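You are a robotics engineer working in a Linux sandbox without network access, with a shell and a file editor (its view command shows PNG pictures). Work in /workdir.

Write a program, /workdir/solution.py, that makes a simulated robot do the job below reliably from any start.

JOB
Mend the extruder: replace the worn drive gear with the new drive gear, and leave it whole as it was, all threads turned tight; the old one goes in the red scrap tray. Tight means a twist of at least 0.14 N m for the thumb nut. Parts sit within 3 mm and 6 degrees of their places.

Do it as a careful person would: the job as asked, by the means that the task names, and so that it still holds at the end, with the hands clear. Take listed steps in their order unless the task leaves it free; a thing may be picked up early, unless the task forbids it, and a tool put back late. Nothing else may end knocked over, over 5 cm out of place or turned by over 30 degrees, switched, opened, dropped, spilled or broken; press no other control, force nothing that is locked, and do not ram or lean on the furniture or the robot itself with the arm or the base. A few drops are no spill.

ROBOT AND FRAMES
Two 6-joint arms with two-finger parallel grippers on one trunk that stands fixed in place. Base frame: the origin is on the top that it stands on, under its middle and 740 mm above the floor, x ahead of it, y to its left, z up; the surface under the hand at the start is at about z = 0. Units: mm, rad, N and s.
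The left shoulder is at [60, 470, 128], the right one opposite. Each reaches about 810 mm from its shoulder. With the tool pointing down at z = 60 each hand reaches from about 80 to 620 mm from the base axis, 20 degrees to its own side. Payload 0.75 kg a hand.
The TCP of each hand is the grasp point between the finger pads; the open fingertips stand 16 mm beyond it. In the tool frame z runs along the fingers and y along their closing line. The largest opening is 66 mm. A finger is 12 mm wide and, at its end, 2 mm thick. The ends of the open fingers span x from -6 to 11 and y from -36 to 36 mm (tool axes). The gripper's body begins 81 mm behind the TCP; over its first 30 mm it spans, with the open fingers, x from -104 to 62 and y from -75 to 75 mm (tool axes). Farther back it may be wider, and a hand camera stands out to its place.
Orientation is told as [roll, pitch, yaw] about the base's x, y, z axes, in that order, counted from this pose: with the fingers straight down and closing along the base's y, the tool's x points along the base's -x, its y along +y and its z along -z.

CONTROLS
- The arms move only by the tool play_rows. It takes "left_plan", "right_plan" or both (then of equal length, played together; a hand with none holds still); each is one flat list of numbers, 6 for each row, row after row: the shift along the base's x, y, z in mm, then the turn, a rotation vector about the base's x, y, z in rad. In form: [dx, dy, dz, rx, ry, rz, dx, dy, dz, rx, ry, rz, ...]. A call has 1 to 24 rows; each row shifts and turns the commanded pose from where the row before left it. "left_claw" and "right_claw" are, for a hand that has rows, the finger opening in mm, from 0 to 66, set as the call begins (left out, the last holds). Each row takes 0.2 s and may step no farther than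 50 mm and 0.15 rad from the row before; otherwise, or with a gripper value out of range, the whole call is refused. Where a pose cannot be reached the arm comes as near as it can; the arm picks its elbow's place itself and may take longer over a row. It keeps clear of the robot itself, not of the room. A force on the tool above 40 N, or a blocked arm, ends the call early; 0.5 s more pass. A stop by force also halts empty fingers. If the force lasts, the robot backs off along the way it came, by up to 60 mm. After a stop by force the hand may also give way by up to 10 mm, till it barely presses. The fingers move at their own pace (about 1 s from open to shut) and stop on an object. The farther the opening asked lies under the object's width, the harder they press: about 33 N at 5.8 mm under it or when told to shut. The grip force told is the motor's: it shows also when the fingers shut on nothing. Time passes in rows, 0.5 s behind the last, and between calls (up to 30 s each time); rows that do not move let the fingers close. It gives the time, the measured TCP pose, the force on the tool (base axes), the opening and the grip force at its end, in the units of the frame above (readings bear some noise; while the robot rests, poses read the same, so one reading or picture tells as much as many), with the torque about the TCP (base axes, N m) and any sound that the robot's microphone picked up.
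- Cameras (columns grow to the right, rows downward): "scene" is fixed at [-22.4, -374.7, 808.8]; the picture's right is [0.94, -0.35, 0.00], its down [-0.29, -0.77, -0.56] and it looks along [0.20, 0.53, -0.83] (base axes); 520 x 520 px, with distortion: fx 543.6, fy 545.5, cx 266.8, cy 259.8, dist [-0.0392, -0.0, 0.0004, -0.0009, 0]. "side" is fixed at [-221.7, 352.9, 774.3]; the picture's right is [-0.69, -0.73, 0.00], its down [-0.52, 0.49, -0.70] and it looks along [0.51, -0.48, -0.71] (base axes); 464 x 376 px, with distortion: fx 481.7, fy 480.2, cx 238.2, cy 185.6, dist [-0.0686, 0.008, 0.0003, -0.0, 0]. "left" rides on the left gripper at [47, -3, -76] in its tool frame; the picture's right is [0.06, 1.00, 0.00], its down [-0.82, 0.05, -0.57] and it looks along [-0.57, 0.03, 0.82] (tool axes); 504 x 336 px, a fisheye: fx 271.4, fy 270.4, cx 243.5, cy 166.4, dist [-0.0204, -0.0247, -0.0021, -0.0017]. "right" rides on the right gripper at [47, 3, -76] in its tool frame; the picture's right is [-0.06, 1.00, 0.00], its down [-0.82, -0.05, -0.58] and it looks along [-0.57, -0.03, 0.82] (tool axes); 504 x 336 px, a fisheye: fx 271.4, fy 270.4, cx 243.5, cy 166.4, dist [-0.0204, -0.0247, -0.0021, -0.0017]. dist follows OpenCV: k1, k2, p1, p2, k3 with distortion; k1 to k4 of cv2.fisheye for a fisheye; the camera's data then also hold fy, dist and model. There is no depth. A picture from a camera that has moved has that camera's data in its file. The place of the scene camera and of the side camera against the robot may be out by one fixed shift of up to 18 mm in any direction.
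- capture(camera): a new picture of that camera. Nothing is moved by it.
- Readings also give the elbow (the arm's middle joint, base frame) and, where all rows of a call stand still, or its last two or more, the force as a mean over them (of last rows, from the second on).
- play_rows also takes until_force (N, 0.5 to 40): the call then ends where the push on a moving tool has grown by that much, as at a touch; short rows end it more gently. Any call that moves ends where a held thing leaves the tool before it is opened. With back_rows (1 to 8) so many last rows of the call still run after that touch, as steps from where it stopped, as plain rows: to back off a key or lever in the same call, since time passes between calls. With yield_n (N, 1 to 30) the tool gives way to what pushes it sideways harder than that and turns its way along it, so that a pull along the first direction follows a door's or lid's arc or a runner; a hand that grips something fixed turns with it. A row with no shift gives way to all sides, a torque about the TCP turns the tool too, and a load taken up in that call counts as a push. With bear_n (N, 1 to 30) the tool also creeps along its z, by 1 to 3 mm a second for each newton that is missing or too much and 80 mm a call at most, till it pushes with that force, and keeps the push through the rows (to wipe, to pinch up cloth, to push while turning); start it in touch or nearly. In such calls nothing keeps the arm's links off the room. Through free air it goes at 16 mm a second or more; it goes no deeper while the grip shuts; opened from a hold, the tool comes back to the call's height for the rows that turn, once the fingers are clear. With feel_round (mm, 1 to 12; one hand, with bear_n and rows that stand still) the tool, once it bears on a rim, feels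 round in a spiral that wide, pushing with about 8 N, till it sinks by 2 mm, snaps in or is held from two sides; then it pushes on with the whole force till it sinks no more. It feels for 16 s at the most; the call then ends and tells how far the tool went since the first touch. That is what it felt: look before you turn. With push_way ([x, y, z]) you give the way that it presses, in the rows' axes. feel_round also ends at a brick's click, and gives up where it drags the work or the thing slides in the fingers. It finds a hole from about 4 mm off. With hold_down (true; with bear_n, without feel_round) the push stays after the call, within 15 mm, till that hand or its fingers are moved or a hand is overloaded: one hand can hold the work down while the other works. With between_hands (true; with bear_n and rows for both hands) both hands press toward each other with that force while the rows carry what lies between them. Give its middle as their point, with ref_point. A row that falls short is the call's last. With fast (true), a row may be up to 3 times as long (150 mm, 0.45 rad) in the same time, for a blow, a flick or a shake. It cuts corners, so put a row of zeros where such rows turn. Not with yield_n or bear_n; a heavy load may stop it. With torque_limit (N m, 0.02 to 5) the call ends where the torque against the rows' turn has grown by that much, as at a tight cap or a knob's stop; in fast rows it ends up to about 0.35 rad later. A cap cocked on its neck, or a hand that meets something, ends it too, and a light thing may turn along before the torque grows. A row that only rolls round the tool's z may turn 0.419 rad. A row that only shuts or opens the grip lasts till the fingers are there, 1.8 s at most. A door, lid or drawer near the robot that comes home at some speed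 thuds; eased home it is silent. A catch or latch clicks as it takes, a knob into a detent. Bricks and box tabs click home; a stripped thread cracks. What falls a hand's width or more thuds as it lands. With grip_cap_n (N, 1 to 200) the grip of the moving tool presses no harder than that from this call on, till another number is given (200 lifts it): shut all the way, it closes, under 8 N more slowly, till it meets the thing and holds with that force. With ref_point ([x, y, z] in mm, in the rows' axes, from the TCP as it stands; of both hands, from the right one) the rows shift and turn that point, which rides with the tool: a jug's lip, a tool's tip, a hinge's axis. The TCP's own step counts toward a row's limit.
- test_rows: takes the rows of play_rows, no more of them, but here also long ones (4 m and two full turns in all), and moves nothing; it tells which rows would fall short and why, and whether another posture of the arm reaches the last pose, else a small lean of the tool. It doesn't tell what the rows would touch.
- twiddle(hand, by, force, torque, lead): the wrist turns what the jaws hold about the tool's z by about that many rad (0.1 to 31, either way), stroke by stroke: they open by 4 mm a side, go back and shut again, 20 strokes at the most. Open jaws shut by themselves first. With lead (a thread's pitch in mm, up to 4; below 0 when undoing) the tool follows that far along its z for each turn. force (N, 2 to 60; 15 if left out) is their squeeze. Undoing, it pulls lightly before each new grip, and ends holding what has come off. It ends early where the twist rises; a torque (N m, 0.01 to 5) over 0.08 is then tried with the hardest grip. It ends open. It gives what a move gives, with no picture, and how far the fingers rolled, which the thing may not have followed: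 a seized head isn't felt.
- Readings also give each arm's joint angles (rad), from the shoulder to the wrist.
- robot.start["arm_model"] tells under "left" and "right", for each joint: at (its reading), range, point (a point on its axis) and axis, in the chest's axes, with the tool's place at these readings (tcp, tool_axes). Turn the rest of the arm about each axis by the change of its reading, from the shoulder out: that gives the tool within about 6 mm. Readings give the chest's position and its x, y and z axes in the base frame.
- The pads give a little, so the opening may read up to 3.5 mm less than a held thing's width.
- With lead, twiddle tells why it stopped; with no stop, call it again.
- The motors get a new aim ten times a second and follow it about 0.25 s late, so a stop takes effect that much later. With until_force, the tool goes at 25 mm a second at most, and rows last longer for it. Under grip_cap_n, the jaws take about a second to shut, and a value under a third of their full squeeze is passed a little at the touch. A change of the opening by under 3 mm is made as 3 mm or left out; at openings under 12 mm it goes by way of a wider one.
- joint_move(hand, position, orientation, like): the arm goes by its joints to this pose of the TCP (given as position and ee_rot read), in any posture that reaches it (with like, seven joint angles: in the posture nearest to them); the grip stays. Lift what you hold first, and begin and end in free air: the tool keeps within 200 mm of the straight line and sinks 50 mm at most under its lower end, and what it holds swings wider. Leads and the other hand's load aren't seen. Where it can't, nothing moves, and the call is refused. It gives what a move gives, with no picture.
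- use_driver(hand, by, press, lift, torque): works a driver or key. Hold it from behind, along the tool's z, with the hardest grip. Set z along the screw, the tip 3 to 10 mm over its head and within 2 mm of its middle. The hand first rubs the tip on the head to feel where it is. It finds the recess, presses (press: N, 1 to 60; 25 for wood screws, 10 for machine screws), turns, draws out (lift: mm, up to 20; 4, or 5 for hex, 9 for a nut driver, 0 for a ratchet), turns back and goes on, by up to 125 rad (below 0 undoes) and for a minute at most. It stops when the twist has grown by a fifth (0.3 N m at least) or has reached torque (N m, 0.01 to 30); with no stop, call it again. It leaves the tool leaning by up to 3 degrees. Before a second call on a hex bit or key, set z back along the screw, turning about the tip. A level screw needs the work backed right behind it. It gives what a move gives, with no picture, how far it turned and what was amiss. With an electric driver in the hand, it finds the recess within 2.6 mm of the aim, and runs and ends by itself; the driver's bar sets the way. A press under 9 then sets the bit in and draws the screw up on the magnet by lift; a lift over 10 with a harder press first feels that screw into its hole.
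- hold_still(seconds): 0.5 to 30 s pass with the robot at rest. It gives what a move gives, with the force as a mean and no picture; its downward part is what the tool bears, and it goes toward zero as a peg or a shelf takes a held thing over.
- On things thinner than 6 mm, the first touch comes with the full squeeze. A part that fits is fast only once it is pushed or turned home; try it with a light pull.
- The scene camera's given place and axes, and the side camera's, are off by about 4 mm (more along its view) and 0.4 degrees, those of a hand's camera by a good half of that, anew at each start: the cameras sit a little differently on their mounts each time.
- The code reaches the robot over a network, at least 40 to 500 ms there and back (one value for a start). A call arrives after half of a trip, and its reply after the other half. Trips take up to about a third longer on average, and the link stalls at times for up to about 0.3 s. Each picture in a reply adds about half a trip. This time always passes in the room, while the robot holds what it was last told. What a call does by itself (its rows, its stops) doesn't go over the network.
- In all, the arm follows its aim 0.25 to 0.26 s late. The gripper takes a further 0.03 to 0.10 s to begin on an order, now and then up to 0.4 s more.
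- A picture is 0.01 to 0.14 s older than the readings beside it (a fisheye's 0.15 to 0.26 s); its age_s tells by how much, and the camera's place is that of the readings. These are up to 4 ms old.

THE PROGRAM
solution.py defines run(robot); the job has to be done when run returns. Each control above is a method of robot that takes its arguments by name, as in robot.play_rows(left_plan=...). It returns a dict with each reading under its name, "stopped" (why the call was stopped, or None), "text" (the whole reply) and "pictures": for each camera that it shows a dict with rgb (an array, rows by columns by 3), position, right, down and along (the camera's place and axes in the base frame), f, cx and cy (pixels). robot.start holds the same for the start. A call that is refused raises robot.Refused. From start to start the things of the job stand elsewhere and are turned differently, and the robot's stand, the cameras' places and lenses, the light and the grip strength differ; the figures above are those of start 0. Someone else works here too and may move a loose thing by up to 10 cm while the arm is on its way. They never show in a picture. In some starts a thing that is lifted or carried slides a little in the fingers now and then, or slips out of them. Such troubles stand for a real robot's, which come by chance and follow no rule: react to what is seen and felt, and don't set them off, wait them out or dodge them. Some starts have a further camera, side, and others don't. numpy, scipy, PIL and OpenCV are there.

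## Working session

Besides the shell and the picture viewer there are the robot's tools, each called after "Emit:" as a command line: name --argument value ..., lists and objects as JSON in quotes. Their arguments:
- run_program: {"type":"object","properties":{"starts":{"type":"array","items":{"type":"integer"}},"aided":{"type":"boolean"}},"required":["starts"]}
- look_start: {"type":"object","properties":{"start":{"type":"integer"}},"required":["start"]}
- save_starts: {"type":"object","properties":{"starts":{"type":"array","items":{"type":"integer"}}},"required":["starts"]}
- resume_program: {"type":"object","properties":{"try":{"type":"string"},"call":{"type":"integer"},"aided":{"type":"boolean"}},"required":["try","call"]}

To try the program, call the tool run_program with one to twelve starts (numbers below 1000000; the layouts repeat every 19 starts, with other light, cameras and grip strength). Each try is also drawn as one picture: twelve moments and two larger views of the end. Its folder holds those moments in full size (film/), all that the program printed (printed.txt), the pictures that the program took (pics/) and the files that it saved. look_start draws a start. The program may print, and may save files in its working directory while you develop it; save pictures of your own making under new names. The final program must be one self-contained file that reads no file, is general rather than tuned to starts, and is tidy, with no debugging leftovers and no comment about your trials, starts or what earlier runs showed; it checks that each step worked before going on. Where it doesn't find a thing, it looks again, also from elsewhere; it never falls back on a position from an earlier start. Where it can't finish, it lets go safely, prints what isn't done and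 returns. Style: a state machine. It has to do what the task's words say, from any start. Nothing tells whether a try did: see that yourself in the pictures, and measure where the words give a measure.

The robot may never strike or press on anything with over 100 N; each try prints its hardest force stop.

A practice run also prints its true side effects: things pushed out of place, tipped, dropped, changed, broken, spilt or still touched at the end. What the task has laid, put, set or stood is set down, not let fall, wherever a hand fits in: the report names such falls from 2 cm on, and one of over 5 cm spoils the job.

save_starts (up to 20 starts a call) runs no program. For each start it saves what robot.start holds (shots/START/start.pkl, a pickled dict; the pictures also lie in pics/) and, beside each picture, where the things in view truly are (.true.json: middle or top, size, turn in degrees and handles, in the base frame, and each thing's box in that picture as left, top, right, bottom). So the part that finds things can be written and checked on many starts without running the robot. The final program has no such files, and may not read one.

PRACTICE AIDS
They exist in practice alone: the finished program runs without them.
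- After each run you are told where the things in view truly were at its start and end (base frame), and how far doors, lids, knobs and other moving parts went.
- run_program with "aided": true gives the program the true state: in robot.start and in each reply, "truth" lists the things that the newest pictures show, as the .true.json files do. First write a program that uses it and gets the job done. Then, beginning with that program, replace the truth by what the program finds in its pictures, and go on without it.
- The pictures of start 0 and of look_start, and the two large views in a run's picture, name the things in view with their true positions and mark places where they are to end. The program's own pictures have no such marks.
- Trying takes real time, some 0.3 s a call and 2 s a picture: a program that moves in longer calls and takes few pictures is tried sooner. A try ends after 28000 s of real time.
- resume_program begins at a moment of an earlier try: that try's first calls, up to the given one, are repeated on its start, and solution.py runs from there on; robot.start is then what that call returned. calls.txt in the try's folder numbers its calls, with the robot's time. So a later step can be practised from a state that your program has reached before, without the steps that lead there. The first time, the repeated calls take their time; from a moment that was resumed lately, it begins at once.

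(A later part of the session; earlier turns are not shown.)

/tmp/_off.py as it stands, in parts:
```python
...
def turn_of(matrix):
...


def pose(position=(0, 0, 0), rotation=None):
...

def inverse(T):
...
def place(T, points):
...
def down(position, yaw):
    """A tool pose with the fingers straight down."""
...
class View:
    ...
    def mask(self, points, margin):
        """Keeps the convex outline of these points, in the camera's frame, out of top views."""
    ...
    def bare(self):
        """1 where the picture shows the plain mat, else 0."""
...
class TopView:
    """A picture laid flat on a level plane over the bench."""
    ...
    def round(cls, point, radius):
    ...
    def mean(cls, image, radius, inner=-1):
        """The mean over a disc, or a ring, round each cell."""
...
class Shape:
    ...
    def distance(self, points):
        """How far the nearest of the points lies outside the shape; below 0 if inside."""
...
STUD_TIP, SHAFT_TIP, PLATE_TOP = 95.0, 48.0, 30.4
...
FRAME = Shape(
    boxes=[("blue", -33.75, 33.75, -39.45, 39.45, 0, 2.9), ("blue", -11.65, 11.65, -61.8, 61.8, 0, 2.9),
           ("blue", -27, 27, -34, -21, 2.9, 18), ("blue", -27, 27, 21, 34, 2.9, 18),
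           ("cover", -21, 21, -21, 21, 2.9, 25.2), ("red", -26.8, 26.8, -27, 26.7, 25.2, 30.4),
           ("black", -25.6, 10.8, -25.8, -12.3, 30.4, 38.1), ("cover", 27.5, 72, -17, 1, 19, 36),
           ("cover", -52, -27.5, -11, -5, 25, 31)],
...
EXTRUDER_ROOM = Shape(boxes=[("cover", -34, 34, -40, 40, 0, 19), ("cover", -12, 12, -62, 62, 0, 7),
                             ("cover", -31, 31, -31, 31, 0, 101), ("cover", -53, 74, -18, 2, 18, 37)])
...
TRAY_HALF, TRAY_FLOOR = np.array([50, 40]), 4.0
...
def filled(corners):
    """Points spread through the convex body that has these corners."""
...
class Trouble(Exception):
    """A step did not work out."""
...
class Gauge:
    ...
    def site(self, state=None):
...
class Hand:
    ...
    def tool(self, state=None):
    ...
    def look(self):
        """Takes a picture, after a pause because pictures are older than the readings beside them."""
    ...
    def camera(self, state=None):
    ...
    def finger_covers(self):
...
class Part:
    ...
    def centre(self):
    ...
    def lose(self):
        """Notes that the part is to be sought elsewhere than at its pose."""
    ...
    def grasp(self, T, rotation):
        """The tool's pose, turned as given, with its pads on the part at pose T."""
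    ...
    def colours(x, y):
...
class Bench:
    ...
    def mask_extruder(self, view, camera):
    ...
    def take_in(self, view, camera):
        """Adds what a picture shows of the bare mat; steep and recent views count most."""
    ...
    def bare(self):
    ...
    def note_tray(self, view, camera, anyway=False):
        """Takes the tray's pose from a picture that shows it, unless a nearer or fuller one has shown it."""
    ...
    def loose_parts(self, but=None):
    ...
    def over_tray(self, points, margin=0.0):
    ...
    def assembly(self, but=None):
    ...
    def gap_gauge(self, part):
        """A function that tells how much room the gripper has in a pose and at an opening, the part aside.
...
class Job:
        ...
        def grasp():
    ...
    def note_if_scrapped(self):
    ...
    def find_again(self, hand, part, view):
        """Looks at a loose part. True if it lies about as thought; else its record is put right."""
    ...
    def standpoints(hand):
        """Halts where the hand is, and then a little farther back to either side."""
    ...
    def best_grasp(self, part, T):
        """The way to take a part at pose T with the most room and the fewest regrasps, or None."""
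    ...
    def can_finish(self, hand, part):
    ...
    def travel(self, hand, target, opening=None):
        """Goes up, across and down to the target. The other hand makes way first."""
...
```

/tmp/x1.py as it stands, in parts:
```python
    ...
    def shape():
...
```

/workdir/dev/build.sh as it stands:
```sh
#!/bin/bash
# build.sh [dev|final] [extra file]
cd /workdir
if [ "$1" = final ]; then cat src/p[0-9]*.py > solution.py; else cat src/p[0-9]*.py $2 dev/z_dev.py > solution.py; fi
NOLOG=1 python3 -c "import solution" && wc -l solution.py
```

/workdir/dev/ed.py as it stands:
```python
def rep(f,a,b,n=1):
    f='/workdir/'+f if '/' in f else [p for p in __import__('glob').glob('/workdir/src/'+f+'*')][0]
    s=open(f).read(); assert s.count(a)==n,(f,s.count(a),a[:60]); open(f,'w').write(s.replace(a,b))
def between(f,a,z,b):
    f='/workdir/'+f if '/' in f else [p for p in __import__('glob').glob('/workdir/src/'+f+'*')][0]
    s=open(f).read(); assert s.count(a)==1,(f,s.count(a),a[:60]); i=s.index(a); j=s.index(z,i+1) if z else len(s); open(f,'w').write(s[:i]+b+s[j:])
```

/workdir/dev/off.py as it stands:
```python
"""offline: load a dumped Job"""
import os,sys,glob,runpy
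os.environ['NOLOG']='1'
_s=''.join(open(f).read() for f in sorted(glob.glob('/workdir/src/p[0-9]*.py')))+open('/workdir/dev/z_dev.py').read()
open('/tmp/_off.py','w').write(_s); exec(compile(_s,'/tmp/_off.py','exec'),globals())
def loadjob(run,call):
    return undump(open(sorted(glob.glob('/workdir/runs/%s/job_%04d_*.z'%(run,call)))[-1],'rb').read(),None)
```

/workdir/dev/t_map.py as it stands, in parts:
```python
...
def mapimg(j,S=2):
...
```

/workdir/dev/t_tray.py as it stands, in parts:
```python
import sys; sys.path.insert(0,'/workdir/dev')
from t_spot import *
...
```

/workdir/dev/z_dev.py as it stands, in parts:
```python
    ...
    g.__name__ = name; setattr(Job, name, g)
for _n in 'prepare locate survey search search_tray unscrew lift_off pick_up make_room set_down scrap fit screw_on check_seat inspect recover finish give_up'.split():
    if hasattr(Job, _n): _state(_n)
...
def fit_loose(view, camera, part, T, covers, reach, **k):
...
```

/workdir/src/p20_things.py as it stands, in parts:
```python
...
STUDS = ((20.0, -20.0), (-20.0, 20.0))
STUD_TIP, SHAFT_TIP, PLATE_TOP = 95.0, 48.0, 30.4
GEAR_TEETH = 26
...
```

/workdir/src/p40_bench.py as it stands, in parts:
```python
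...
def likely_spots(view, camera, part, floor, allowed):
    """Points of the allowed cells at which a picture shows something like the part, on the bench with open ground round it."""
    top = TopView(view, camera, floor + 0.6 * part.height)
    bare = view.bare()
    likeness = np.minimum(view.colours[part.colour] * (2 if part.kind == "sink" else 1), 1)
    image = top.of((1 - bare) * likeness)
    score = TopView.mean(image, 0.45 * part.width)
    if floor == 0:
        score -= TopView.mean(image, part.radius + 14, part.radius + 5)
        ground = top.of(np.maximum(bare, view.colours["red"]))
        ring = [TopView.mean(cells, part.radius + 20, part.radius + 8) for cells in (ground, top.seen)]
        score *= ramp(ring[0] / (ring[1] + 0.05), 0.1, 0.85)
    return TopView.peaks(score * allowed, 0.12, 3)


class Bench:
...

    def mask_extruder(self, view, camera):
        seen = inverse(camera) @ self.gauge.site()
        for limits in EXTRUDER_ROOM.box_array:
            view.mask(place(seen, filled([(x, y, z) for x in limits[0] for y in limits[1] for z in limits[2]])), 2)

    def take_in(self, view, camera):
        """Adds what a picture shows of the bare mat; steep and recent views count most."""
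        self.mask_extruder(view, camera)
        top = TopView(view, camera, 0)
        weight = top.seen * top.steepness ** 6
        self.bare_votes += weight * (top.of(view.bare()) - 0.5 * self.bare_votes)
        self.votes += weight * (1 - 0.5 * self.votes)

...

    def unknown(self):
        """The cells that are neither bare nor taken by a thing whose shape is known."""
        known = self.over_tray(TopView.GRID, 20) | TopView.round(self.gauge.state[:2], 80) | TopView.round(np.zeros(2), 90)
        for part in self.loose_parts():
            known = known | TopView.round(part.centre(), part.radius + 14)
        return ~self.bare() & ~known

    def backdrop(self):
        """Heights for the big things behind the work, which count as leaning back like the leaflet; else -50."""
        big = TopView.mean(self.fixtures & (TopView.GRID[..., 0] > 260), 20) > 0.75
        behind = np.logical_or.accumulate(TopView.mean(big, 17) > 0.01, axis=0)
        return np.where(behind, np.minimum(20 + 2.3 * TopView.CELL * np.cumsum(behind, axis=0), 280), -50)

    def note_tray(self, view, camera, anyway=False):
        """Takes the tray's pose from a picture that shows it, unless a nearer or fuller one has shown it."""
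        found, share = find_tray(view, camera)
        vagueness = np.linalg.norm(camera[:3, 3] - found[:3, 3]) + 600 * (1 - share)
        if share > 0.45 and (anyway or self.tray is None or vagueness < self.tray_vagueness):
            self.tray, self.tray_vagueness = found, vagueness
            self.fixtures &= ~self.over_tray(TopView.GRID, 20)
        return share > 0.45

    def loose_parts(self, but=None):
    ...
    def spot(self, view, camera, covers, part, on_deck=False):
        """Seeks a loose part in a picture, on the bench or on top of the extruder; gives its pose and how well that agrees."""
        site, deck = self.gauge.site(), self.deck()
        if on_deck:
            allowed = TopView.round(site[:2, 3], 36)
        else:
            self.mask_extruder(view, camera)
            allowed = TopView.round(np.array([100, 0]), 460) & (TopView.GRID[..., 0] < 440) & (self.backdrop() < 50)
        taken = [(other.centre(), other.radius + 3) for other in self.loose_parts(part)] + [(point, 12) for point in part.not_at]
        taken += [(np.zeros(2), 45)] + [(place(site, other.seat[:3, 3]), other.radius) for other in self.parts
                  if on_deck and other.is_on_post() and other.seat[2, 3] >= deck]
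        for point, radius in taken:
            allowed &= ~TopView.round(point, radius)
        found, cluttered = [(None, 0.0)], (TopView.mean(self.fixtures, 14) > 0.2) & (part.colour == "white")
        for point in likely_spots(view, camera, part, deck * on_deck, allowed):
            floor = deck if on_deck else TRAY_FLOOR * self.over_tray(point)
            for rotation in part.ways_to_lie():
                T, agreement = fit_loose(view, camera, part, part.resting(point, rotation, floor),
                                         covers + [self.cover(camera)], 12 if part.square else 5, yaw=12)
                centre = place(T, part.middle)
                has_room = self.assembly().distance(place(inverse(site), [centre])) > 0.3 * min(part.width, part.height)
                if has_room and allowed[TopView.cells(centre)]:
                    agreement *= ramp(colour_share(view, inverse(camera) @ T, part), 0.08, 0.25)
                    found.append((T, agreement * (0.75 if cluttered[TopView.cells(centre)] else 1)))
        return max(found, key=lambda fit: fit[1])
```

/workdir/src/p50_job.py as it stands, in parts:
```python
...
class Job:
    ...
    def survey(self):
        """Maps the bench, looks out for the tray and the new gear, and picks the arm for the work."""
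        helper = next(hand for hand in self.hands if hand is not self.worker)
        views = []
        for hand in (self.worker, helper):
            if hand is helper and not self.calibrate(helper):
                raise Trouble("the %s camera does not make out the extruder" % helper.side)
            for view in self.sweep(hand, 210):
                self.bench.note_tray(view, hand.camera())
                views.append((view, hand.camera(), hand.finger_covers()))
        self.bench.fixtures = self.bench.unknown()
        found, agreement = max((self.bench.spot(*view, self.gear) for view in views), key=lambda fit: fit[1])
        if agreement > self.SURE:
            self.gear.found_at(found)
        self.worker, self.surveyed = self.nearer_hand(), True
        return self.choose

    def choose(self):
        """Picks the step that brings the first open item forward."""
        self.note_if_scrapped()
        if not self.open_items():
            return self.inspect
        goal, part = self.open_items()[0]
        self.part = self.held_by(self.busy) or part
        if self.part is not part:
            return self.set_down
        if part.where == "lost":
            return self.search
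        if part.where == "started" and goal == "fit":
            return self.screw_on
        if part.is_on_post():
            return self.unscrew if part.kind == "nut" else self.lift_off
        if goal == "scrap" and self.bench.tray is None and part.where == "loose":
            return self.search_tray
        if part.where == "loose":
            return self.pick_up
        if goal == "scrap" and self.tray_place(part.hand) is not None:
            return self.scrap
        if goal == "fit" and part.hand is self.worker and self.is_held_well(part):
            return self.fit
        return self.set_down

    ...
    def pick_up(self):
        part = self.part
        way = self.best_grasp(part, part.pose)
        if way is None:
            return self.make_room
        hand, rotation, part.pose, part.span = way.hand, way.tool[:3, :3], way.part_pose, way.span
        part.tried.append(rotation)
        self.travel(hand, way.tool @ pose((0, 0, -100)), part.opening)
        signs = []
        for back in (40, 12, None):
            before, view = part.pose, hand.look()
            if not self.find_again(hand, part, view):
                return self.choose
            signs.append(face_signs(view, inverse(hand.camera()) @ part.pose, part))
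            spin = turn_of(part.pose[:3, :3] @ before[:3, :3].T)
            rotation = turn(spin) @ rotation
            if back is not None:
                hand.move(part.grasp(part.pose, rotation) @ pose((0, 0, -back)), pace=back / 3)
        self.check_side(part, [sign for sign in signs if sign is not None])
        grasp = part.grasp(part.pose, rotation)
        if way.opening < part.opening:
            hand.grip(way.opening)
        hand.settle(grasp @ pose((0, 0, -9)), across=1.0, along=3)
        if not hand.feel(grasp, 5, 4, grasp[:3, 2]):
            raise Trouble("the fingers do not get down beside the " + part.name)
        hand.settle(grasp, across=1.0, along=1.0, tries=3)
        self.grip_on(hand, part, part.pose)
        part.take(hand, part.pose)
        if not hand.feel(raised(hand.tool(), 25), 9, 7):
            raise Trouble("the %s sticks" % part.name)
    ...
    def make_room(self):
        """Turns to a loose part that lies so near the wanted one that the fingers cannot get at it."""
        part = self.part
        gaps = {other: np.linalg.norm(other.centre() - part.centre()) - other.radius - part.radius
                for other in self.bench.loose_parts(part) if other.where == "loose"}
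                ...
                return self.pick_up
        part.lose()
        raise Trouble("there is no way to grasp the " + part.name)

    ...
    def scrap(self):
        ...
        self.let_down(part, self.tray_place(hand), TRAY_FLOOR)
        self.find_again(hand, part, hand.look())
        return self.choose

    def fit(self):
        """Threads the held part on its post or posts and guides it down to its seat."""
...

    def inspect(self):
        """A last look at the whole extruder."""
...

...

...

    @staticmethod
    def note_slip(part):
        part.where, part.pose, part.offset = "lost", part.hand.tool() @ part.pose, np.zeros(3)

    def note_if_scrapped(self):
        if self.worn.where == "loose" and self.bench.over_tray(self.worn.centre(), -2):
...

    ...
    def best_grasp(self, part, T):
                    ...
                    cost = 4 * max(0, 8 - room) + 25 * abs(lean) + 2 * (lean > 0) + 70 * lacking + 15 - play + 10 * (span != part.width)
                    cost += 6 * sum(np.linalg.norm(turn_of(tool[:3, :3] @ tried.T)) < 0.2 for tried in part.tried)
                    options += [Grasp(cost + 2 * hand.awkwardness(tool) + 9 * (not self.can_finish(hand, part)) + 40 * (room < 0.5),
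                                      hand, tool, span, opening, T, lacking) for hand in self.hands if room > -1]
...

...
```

View /tmp/v.png

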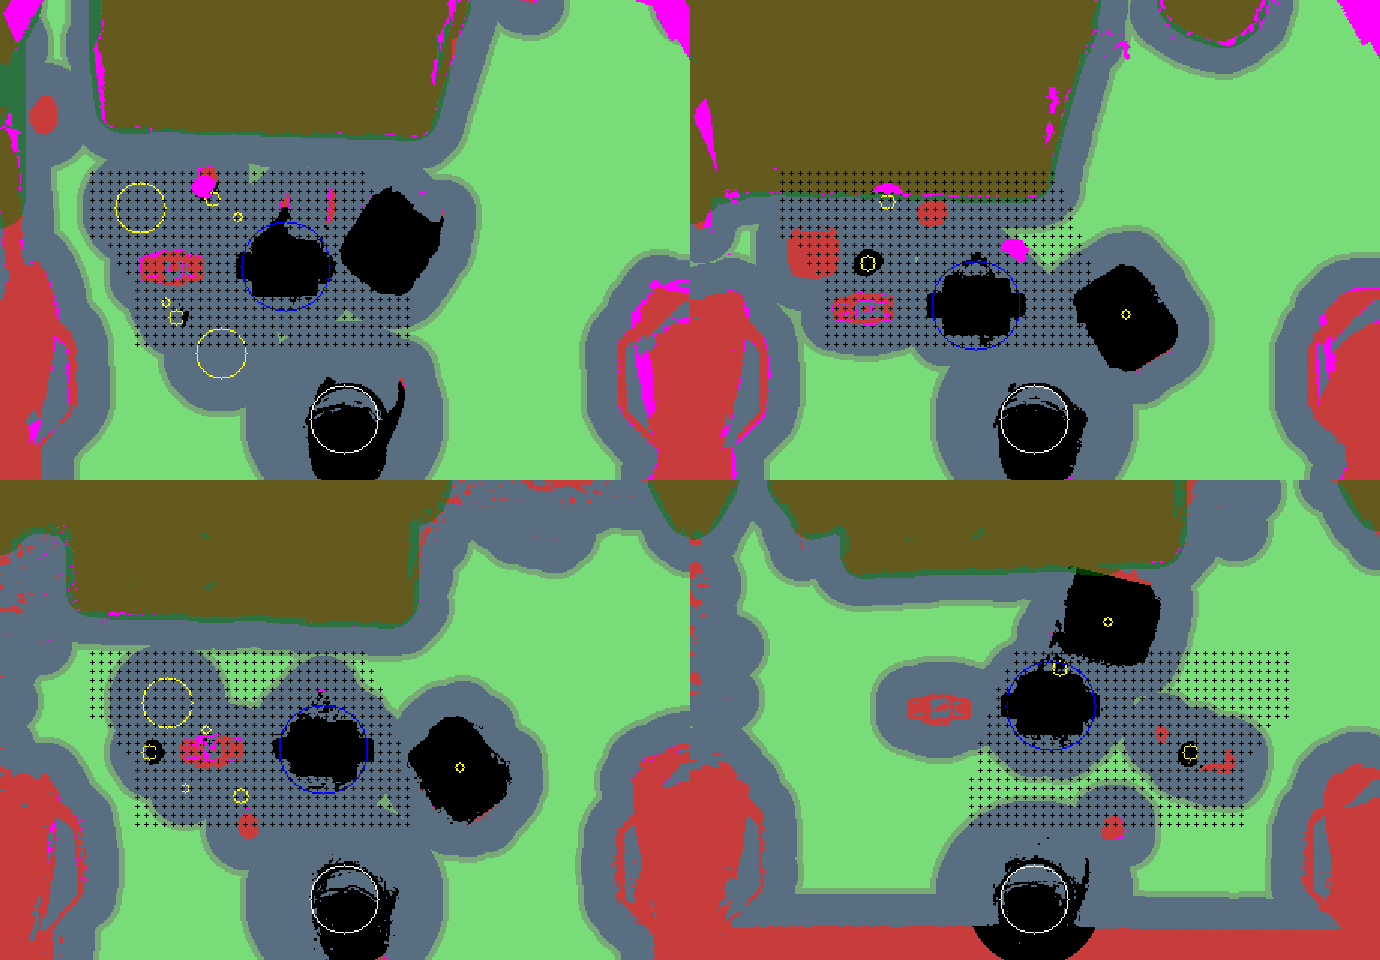

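```bash
cd /workdir; export OMP_NUM_THREADS=1; cp -r src /tmp/src_032; for r in runs/030_* runs/032_*; do grep -A40 "STATE scrap" $r/log.txt | grep -B3 -m1 "STATE pick_up" | grep -E "fit [0-9]+ worn" | tail -1 | cut -c1-100; done; cat > /tmp/e.py <<'E'
import sys; sys.path.insert(0,'/workdir/dev')
from ed import *
between('p40','    def mask_extruder(','    def take_in(','''    def mask_extruder(self, view, camera, shape):
        """Keeps the shape's solids, its blue base aside, out of the picture's top views."""
        seen = inverse(camera) @ self.gauge.site()
        boxes = shape.boxes + [(material, x - r, x + r, y - r, y + r, low, high) for material, x, y, r, low, high in shape.rods]
        for material, *limits in boxes:
            if material != "blue":
                view.mask(place(seen, filled(list(product(limits[:2], limits[2:4], limits[4:])))), 2)

''')
rep('p40','''count most."""
        self.mask_extruder(view, camera)''','''count most."""
        self.mask_extruder(view, camera, EXTRUDER_ROOM)''')
between('p40','    def unknown(self):','    def note_tray(','''    def unknown(self):
        """The cells that are neither bare nor taken by a thing whose shape is known."""
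        known = self.over_tray(TopView.GRID, 20) | TopView.round(self.gauge.state[:2], 80) | TopView.round(np.zeros(2), 90)
        for part in self.loose_parts():
            known = known | TopView.round(part.centre(), part.radius + 14)
        return ~self.bare() & ~known | self.fixtures

    def note_fixtures(self):
        """Takes for fixed what is unknown and too big to be a gear."""
        unknown = self.unknown()
        labels, _ = ndimage.label(unknown | ndimage.binary_closing(unknown, iterations=4))
        self.fixtures = (labels > 0) & (np.bincount(labels.ravel())[labels] * TopView.CELL ** 2 > 1400)

    def big_things(self):
        return TopView.mean(self.fixtures, 20) > 0.75

    def backdrop(self):
        """Heights for the big things behind the work, which count as leaning back like the leaflet."""
        behind = np.logical_or.accumulate(TopView.mean(self.big_things() & (TopView.GRID[..., 0] > 268), 17) > 0.01, axis=0)
        return np.where(behind, np.minimum(2.6 * (TopView.CELL * np.cumsum(behind, axis=0) - 7), 280), -50)

''')
rep('p40','''            self.mask_extruder(view, camera)
            allowed = TopView.round(np.array([100, 0]), 460) & (TopView.GRID[..., 0] < 440) & (self.backdrop() < 50)
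''','''            self.mask_extruder(view, camera, self.assembly())
            allowed = (TopView.GRID[..., 0] < 520) & (self.backdrop() < 20) & ~self.big_things()
''')
rep('p40','''            floor = deck if on_deck else TRAY_FLOOR * self.over_tray(point)
''','''            on_base = FRAME.distance(place(inverse(site), [(*point, 1)])) < 0
            floor = deck if on_deck else TRAY_FLOOR * self.over_tray(point) + BASE_TOP * on_base
''')
rep('p40','''np.maximum(bare, view.colours["red"]))''','''np.max([bare, view.colours["red"], view.colours["blue"]], axis=0))''')
rep('p20','STUD_TIP, SHAFT_TIP, PLATE_TOP = 95.0, 48.0, 30.4','STUD_TIP, SHAFT_TIP, PLATE_TOP, BASE_TOP = 95.0, 48.0, 30.4, 2.9')
rep('p50','self.bench.fixtures = self.bench.unknown()','self.bench.note_fixtures()')
# tried
rep('p50','''        part.tried.append(rotation)
        self.travel(hand, way.tool''','''        self.travel(hand, way.tool''')
rep('p50','''        grasp = part.grasp(part.pose, rotation)
        if way.opening''','''        grasp = part.grasp(part.pose, rotation)
        part.tried.append(rotation)
        if way.opening''')
rep('p50','''                    cost += 6 * sum(np.linalg.norm(turn_of(tool[:3, :3] @ tried.T)) < 0.2 for tried in part.tried)
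''','''                    cost += sum(20 * (tool[:3, 1] @ tried[:, 1]) ** 4 + 8 * (tool[:3, 2] @ tried[:, 2] > 0.99) for tried in part.tried)
''')
# scrap
rep('p50','''        self.note_if_scrapped()
        if not self.open_items''','''        if not self.open_items''')
between('p50','    def note_if_scrapped(','    @staticmethod\n    def is_held_well','')
rep('p50','''        self.find_again(hand, part, hand.look())
        return self.choose

    def fit(''','''        return self.check_scrapped

    def fit(''')
rep('p50','''    def inspect(self):''','''    def check_scrapped(self):
        hand, part = self.busy, self.worn
        for _ in self.standpoints(hand):
            if self.find_again(hand, part, hand.look(), self.SURE) and self.bench.over_tray(part.centre(), -8):
                part.where = "scrapped"
                return self.choose
        raise Trouble("the worn gear is not seen in the tray")

    def inspect(self):''')
rep('p50','''        part.lose()
        raise Trouble("there is no way to grasp''','''        if part is self.worn and self.bench.over_tray(part.centre()):
            hand = next((hand for hand in self.hands if self.can_finish(hand, part)), self.worker)
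            self.travel(hand, down((*part.centre()[:2], self.TRAVEL_HEIGHT), hand.yaw) @ pose((20, 0, 0)))
            return self.check_scrapped
        part.lose()
        raise Trouble("there is no way to grasp''')
E
python3 /tmp/e.py
```

```text
[453 654]   fit 55 worn ag 0.94 n 133 moved [ 0.1 -1.   1.4 -0.7  0.1  0.1]
[569 976]   fit 65 worn ag 0.92 n 134 moved [-0.4 -1.4 -0.6 -0.4 -0.  -0.1]
[462 784]   fit 54 worn ag 0.93 n 134 moved [-0.2  1.3  0.6 -0.4 -0.  -0.1]
[490 706]   fit 59 worn ag 0.94 n 133 moved [ 0.6  0.6  0.2 -0.3  0.1  0.1]
[462 704]   fit 53 worn ag 0.89 n 133 moved [-1.5  0.7  0.  -0.4 -0.   0. ]
[499 734]   fit 57 worn ag 0.91 n 133 moved [-1.  -0.5  0.3 -0.6 -0.2 -0.1]
[491 885]   fit 61 worn ag 0.93 n 133 moved [ 1.8 -0.5 -0.3 -0.5  0.1  0.1]
[497 809]   fit 59 worn ag 0.90 n 133 moved [ 0.8  0.2 -0.2 -0.1  0.   0.1]
[453 741]   fit 53 worn ag 0.94 n 134 moved [ 1.2  0.2  0.5 -0.5 -0.1 -0. ]
[460 640]   fit 53 worn ag 0.94 n 134 moved [-1.5 -0.5 -0.  -0.5 -0.1 -0.1]
[482 700]   fit 59 worn ag 0.95 n 134 moved [ 0.3  0.2  0.3 -0.3  0.   0. ]
[436 743]   fit 50 worn ag 0.96 n 133 moved [ 1.1 -0.2  0.1 -0.6  0.1  0.1]
[461 679]   fit 63 worn ag 0.97 n 133 moved [ 0.4 -0.2  0.9 -0.6  0.   0. ]
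[474 710]   fit 60 worn ag 0.92 n 134 moved [-1.1  0.4  0.1 -0.6  0.1  0.1]
[485 823]   fit 55 worn ag 0.91 n 134 moved [ 0.   0.3  0.6 -0.6 -0.1 -0.1]
[455 682]   fit 55 worn ag 0.89 n 133 moved [-1.1 -0.1  0.3 -0.6  0.2  0.2]
[435 646]   fit 50 worn ag 0.90 n 134 moved [-0.5  0.4  0.3 -0.4 -0.1  0. ]
[484 843]   fit 69 worn ag 0.94 n 134 moved [ 1.3  0.4  0.2 -0.3  0.   0. ]
```

```bash
cd /workdir; export OMP_NUM_THREADS=1; cat > /tmp/e.py <<'E'
import sys; sys.path.insert(0,'/workdir/dev')
from ed import *
between('p50','    def check_scrapped(','    def inspect(','''    def check_scrapped(self):
        hand, part = self.busy, self.worn
        view = hand.look()
        self.find_again(hand, part, view)
        agreement = fit_loose(view, hand.camera(), part, part.pose, hand.finger_covers(), 0)[1]
        if agreement < 0.7 or not self.bench.over_tray(part.centre(), -8):
            part.lose()
            raise Trouble("the worn gear is not seen in the tray")
        part.where = "scrapped"
        return self.choose

''')
E
python3 /tmp/e.py; sed -i 's/check_seat inspect/check_seat check_scrapped inspect/' dev/z_dev.py; cat dev/t_spot2.py; cat > /tmp/t.py <<'E'
import sys; sys.path.insert(0,'/workdir/dev')
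from t_map import *
import time
ims=[]
for run,c0,c in (('032_start113',None,1238),('032_start120',None,627),('032_start116',None,999)):
    j=loadjob(run,c)
    first=sorted(glob.glob('/workdir/runs/%s/job_*_unscrew.z'%run))[0]; j0=loadjob(run,int(first.split('job_')[1][:4]))
    j0.bench.fixtures[:]=False; j0.gear.where='lost'; j0.bench.note_fixtures(); j.bench.fixtures=j0.bench.fixtures
    t=time.time(); j.part.tried=[]
    for k in range(3):
        w=j.best_grasp(j.part,j.part.pose)
        if w is None: print(run,None); break
        print(run,j.part.name,j.part.centre().round(),w.hand.side,'cost %.0f'%w.cost,'y',w.tool[:3,1].round(2),'z',w.tool[:3,2].round(2),w.opening,w.lacking,'gap %.1f'%j.bench.gap_gauge(j.part)(w.tool,w.opening))
        j.part.tried.append(w.tool[:3,:3])
    im=mapimg(j,1)[::-1,::-1].copy(); im[j.bench.fixtures&(j.bench.backdrop()<0)]=(255,0,255)
    ims.append(cv2.resize(im[::-1,::-1],None,fx=1.5,fy=1.5,interpolation=0))
ims.append(ims[0]*0)
cv2.imwrite('/tmp/v.png',np.vstack([np.hstack(ims[:2]),np.hstack(ims[2:])])[...,::-1])
E
python3 /tmp/t.py
```

```text
import sys; sys.path.insert(0,'/workdir/dev')
from t_spot import *
for a in sys.argv[1:]:
    run,kind,ids=a.split(':')
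    for i in ids.split(','):
        r=one(('/workdir/runs/'+run,int(i),[kind]))[0]; print(r[:7],'%.1f'%r[7],flush=True)
032_start113 thumb nut [290. 196.   8.] left cost 102 y [0. 1. 0.] z [ 0.79  0.   -0.62] 36.1 1 gap 7.0
032_start113 thumb nut [290. 196.   8.] left cost 130 y [0. 1. 0.] z [ 0.79  0.   -0.62] 36.1 1 gap 7.0
032_start113 thumb nut [290. 196.   8.] left cost 158 y [0. 1. 0.] z [ 0.79  0.   -0.62] 36.1 1 gap 7.0
032_start120 spacer [225. 185.   6.] left cost 6 y [-0. -1.  0.] z [ 0.  0. -1.] 27 0 gap 7.3
032_start120 spacer [225. 185.   6.] left cost 31 y [ 0.26 -0.97  0.  ] z [ 0.22  0.06 -0.97] 27 0 gap 6.7
032_start120 spacer [225. 185.   6.] left cost 52 y [-0. -1.  0.] z [ 0.  0. -1.] 27 0 gap 7.3
032_start116 None
```

View /tmp/v.png

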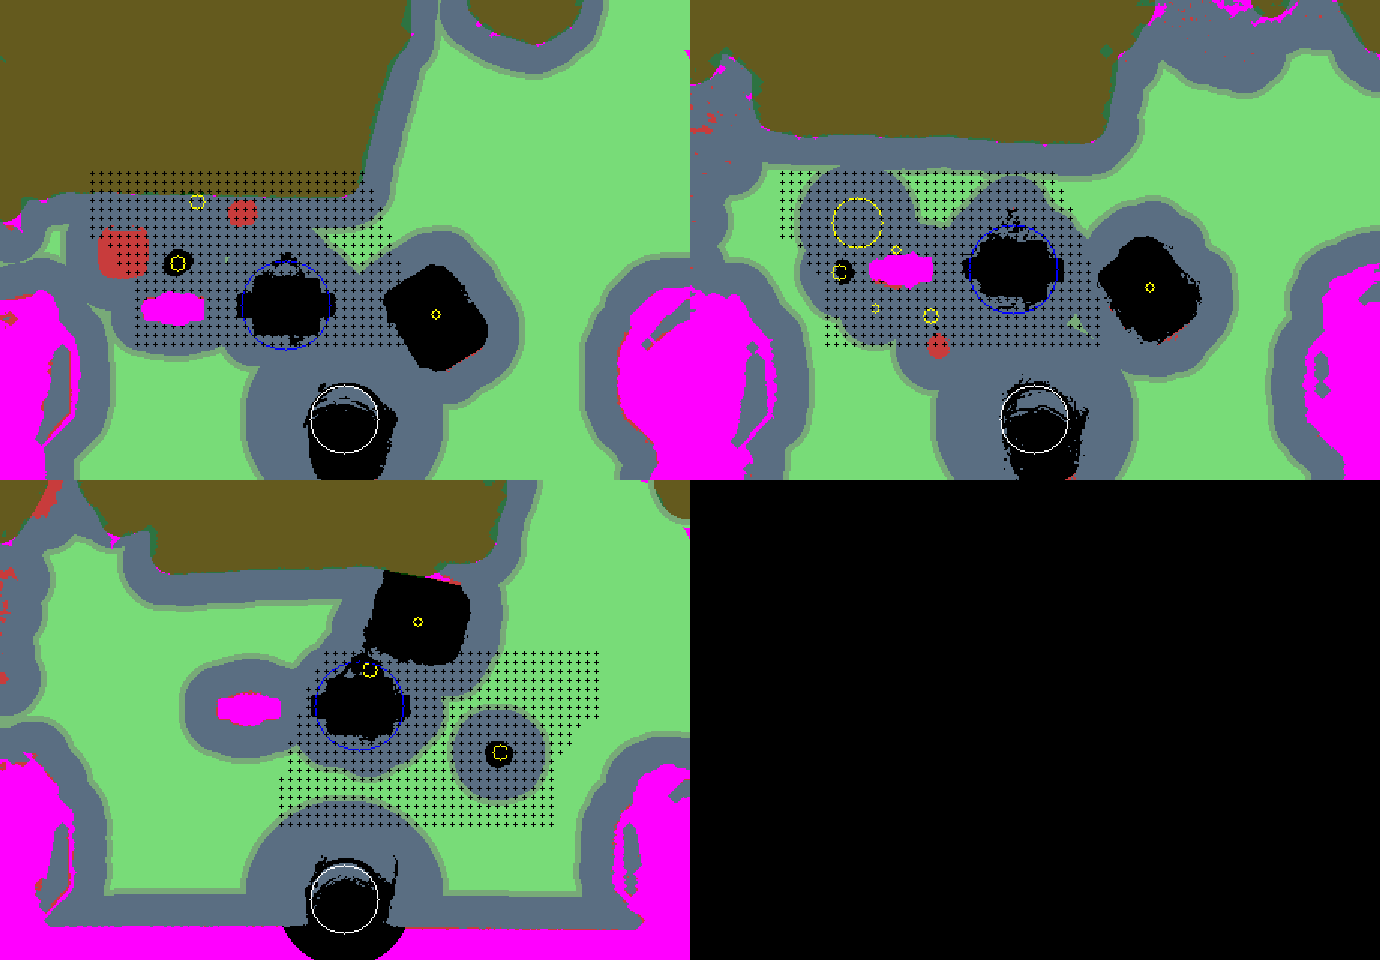

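```bash
cd /workdir; for r in runs/02[0-9]_* runs/030_*; do [ -f $r/log.txt ] || continue; grep -q "DROP" $r/log.txt && continue; awk -v r=${r#runs/} '/STATE/{st=$4" "$5" "$6" "$7} /  move /{mv=$0} /STOPPED.*(left the|slipped|leaves|lost)/ || /TROUBLE.*slipped/{if(!(f)){f=1; s=st; m=mv; c=$1}} f&&/STATE (pick_up|lift_off|unscrew|set_down)/{ print r,c,s,"|",sp; f=0} /spot/{sp=$0; sub(/.*view [0-9]+/,"",sp); gsub(/array| +/,"",sp)}' $r/log.txt; done | sed -e "s/[()']//g" | cut -c1-150; grep -h STOPPED runs/030_*/log.txt | sed -e 's/.*STOPPED//' -e 's/[0-9.]\+/N/g' | sort | uniq -c | sort -rn | head -5
```

```text
021_start10 [847 set_down heat sink, held | [319.6,314.2,6.2],[0.,0.,1.]1.00
021_start14 [331 set_down spacer, held  | [184.1,100.4,5.7],[0.43,-0.9,0.]0.85
021_start18 [680 pick_up fan, loose  | [182.9,332.9,6.8],[0.,0.,1.]0.72
025_start10 [153 set_down thumb nut, held | [184.4,194.6,7.3],[0.,-0.,-1.]0.94
025_start10 [596 set_down new gear, held | [259.4,318.,8.],[-0.05,-1.,0.]0.95
025_start10 [709 fit heat sink, held | [138.2,75.6,5.9],[0.,0.,1.]0.98
025_start14 [355 set_down spacer, held  | [197.4,86.1,5.4],[0.,0.,1.]0.86
027_start28 [249 unscrew thumb nut, fitted | [327.3,-16.5,10.4],[-0.91,0.42,0.]0.37
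030_start105 [736 fit heat sink, held | [139.5,73.6,6.],[0.,0.,1.]0.99
     12  stopped in row N (right hand): it sank and bears again, or is held from two sides; the commanded pose is now the measured one
     12  stopped in row N (left hand): the torque grew by the amount asked; the commanded pose is now the measured one
     11  stopped in row N (right hand): the torque grew by the amount asked; the commanded pose is now the measured one
      3  stopped in row N (left hand): it sank and bears again, or is held from two sides; the commanded pose is now the measured one
      1  stopped in row N (right hand): the force on the tool changed by as much as was asked; the commanded pose now lies on the row's line, as far along as the tool got
```

```bash
cd /workdir; for r in runs/02[0-9]_* runs/030_*; do [ -f $r/log.txt ] || continue; grep -q "DROP" $r/log.txt && continue; grep -B3 -E "STOPPED" $r/log.txt | grep -v -E "torque grew|sank and|changed by as much" | grep STOPPED | sed "s|^|${r#runs/} |" | cut -c1-150; done | head -20; for r in runs/030_*; do echo ${r#runs/} $(cat $r/printed.txt | cut -c1-70 | grep -v "^The new"); done
```

```text
021_start10 [847 1758] STOPPED stopped in row 9 (left hand): the held thing left the tool; the commanded pose is now the measured one
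021_start14 [331 507] STOPPED stopped in row 10 (left hand): the held thing left the tool; the commanded pose is now the measured one
021_start18 [680 1006] STOPPED stopped in row 8 (left hand): the held thing left the tool; the commanded pose is now the measured one
025_start10 [153 279] STOPPED stopped in row 9 (left hand): the held thing left the tool; the commanded pose is now the measured one
025_start10 [596 1105] STOPPED stopped in row 12 (left hand): the held thing left the tool; the commanded pose is now the measured one
025_start10 [709 1304] STOPPED stopped in row 6 (left hand): the held thing left the tool; the commanded pose is now the measured one
025_start14 [355 551] STOPPED stopped in row 12 (left hand): the held thing left the tool; the commanded pose is now the measured one
027_start28 [249 350] STOPPED stopped in row 10 (right hand): the held thing left the tool; the commanded pose is now the measured one
030_start105 [736 1100] STOPPED stopped in row 9 (left hand): the held thing left the tool; the commanded pose is now the measured one
030_start102
030_start103
030_start104
030_start105 T@582 pick_up: the new gear lies the other way up T@736 fit: 9 (left hand): the held thing left the tool; the commanded
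030_start106 T@1443 set_down: something is in the way of the worn gear Not done: scrap the worn gear, fit the new gear, fit the heat sink, fi
030_start107
030_start108 T@889 fit: the thumb nut does not go on
030_start109
030_start110
030_start111
030_start28
030_start37
```

```bash
cd /workdir; export OMP_NUM_THREADS=1; cat dev/t_spot.py; python3 dev/t_spot2.py 032_start118:worn:679,682,685,805,808,811 2>&1 | tail -8
```

```text
"""offline test of Bench.spot on logged search views"""
import sys,re,time; sys.path.insert(0,'/workdir/dev')
import off; from off import *
from multiprocessing import Pool
off.keep=lambda v:None; off.say=lambda *a:None
def hview(j,d,i):
    p=pickle.load(open('%s/v%04d.pkl'%(d,i),'rb')); p['rgb']=cv2.imdecode(p['rgb'],1); v=View(p); v.saved=True
    h=j.hands[0 if glob.glob('%s/pics/*_left.json'%d) and v.told[1,3]+ (v.told[:3,2]@(0,-300,0))>0 else 1]
    h.opening=66; h.take_angles(v.told@inverse(h.told_mount),h.chain.zero)
    for side in (1,-1):
        for c in (BLADE,KNUCKLE): v.mask(place(inverse(h.mount),finger_points(filled(c),side,66)),4)
    return h,v
NAMES={'gear':'new drive','worn':'worn','sink':'heat','fan':'fan','nut':'nut','spacer':'spacer'}
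def one(a):
    d,i,kinds=a; f=[f for f in sorted(glob.glob(d+'/job_*.z')) if int(f.split('job_')[1][:4])<=i][-1]; out=[]
    for k in kinds:
        j=undump(open(f,'rb').read(),None); h,v=hview(j,d,i); cam=h.camera()
        p=next((p for p in j.bench.parts if p.kind==k and p.where=='lost'),None) or next((p for p in j.bench.parts if p.kind==k and not p.is_on_post()),None) or next(p for p in j.bench.parts if p.kind==k)
        tr=[np.array(t['centre']) for t in v.picture['truth'] if NAMES[k] in t['name'] and t['centre'][2]<30]
        tr=[t for t in tr if not any(np.linalg.norm(o.centre()-t)<10 for o in j.bench.loose_parts(p))]
        p.where='lost'; p.not_at=[]; t0=time.time(); T,ag=off._sp(j.bench,v,cam,h.finger_covers(),p)
        err=min([np.linalg.norm(place(T,p.middle)-t) for t in tr]+[999]) if T is not None else 999
        vis=False
        for t in tr:
            tv=TopView(v,cam,t[2]); c=TopView.round(t,p.radius); vis|=bool(tv.seen[c].all() and np.linalg.norm(cam[:3,3]-t)<330)
        out.append((k,d[14:],i,vis,round(float(ag),2),round(float(err)),None if T is None else place(T,p.middle).round(),time.time()-t0))
    return out
if __name__=='__main__':
    rng=np.random.default_rng(1); jobs=[]
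    for d in sorted(glob.glob('/workdir/runs/02[1-9]_*')):
        ids=[int(m) for m in re.findall(r'spot .* view (\d+)',open(d+'/log.txt').read()) if int(m)>70]
        jobs+=[(d,i,sys.argv[2].split(',')) for i in sorted(rng.permutation(sorted(set(ids)))[:int(sys.argv[1])])]
    print(len(jobs),"jobs",flush=True); R=sum(map(one,jobs),[])
    for k in sys.argv[2].split(','):
        r=[x for x in R if x[0]==k]; vis=[x for x in r if x[3]]
        print(k,'views',len(r),'visible',len(vis),'found',sum(x[4]>.65 and x[5]<12 for x in vis),'time %.1f'%np.mean([x[7] for x in r]))
        print('   missed',[(x[1],int(x[2]),x[4],x[5]) for x in vis if not(x[4]>.65 and x[5]<12)][:6]); print('   false',[(x[1],int(x[2]),x[4],x[5],x[6]) for x in r if x[4]>.55 and x[5]>=12][:6])
('worn', '032_start118', 679, False, 0.4, 6, array([219.,  35.,   8.])) 2.3
('worn', '032_start118', 682, False, 0.96, 3, array([215.,  35.,  12.])) 2.7
('worn', '032_start118', 685, True, 0.45, 169, array([311., 177.,   8.])) 2.1
('worn', '032_start118', 805, False, 0.95, 7, array([218.,  33.,   8.])) 2.1
('worn', '032_start118', 808, False, 0.82, 6, array([216.,  32.,   9.])) 2.2
('worn', '032_start118', 811, False, 0.56, 188, array([151., 213.,   8.])) 2.5
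```

```bash
cd /workdir; export OMP_NUM_THREADS=1; (echo "DROPS, CHANCE, WHEN = 4, 0.3, (0.1, 0.9)"; cat dev/x_drop.py) > /tmp/x.py; dev/build.sh dev /tmp/x.py; cp -r src /tmp/src_033; nohup python3 dev/t_spot.py 2 worn,spacer,nut,gear > /tmp/t_spot.out 2>&1 &
```

```text
2245 solution.py
```

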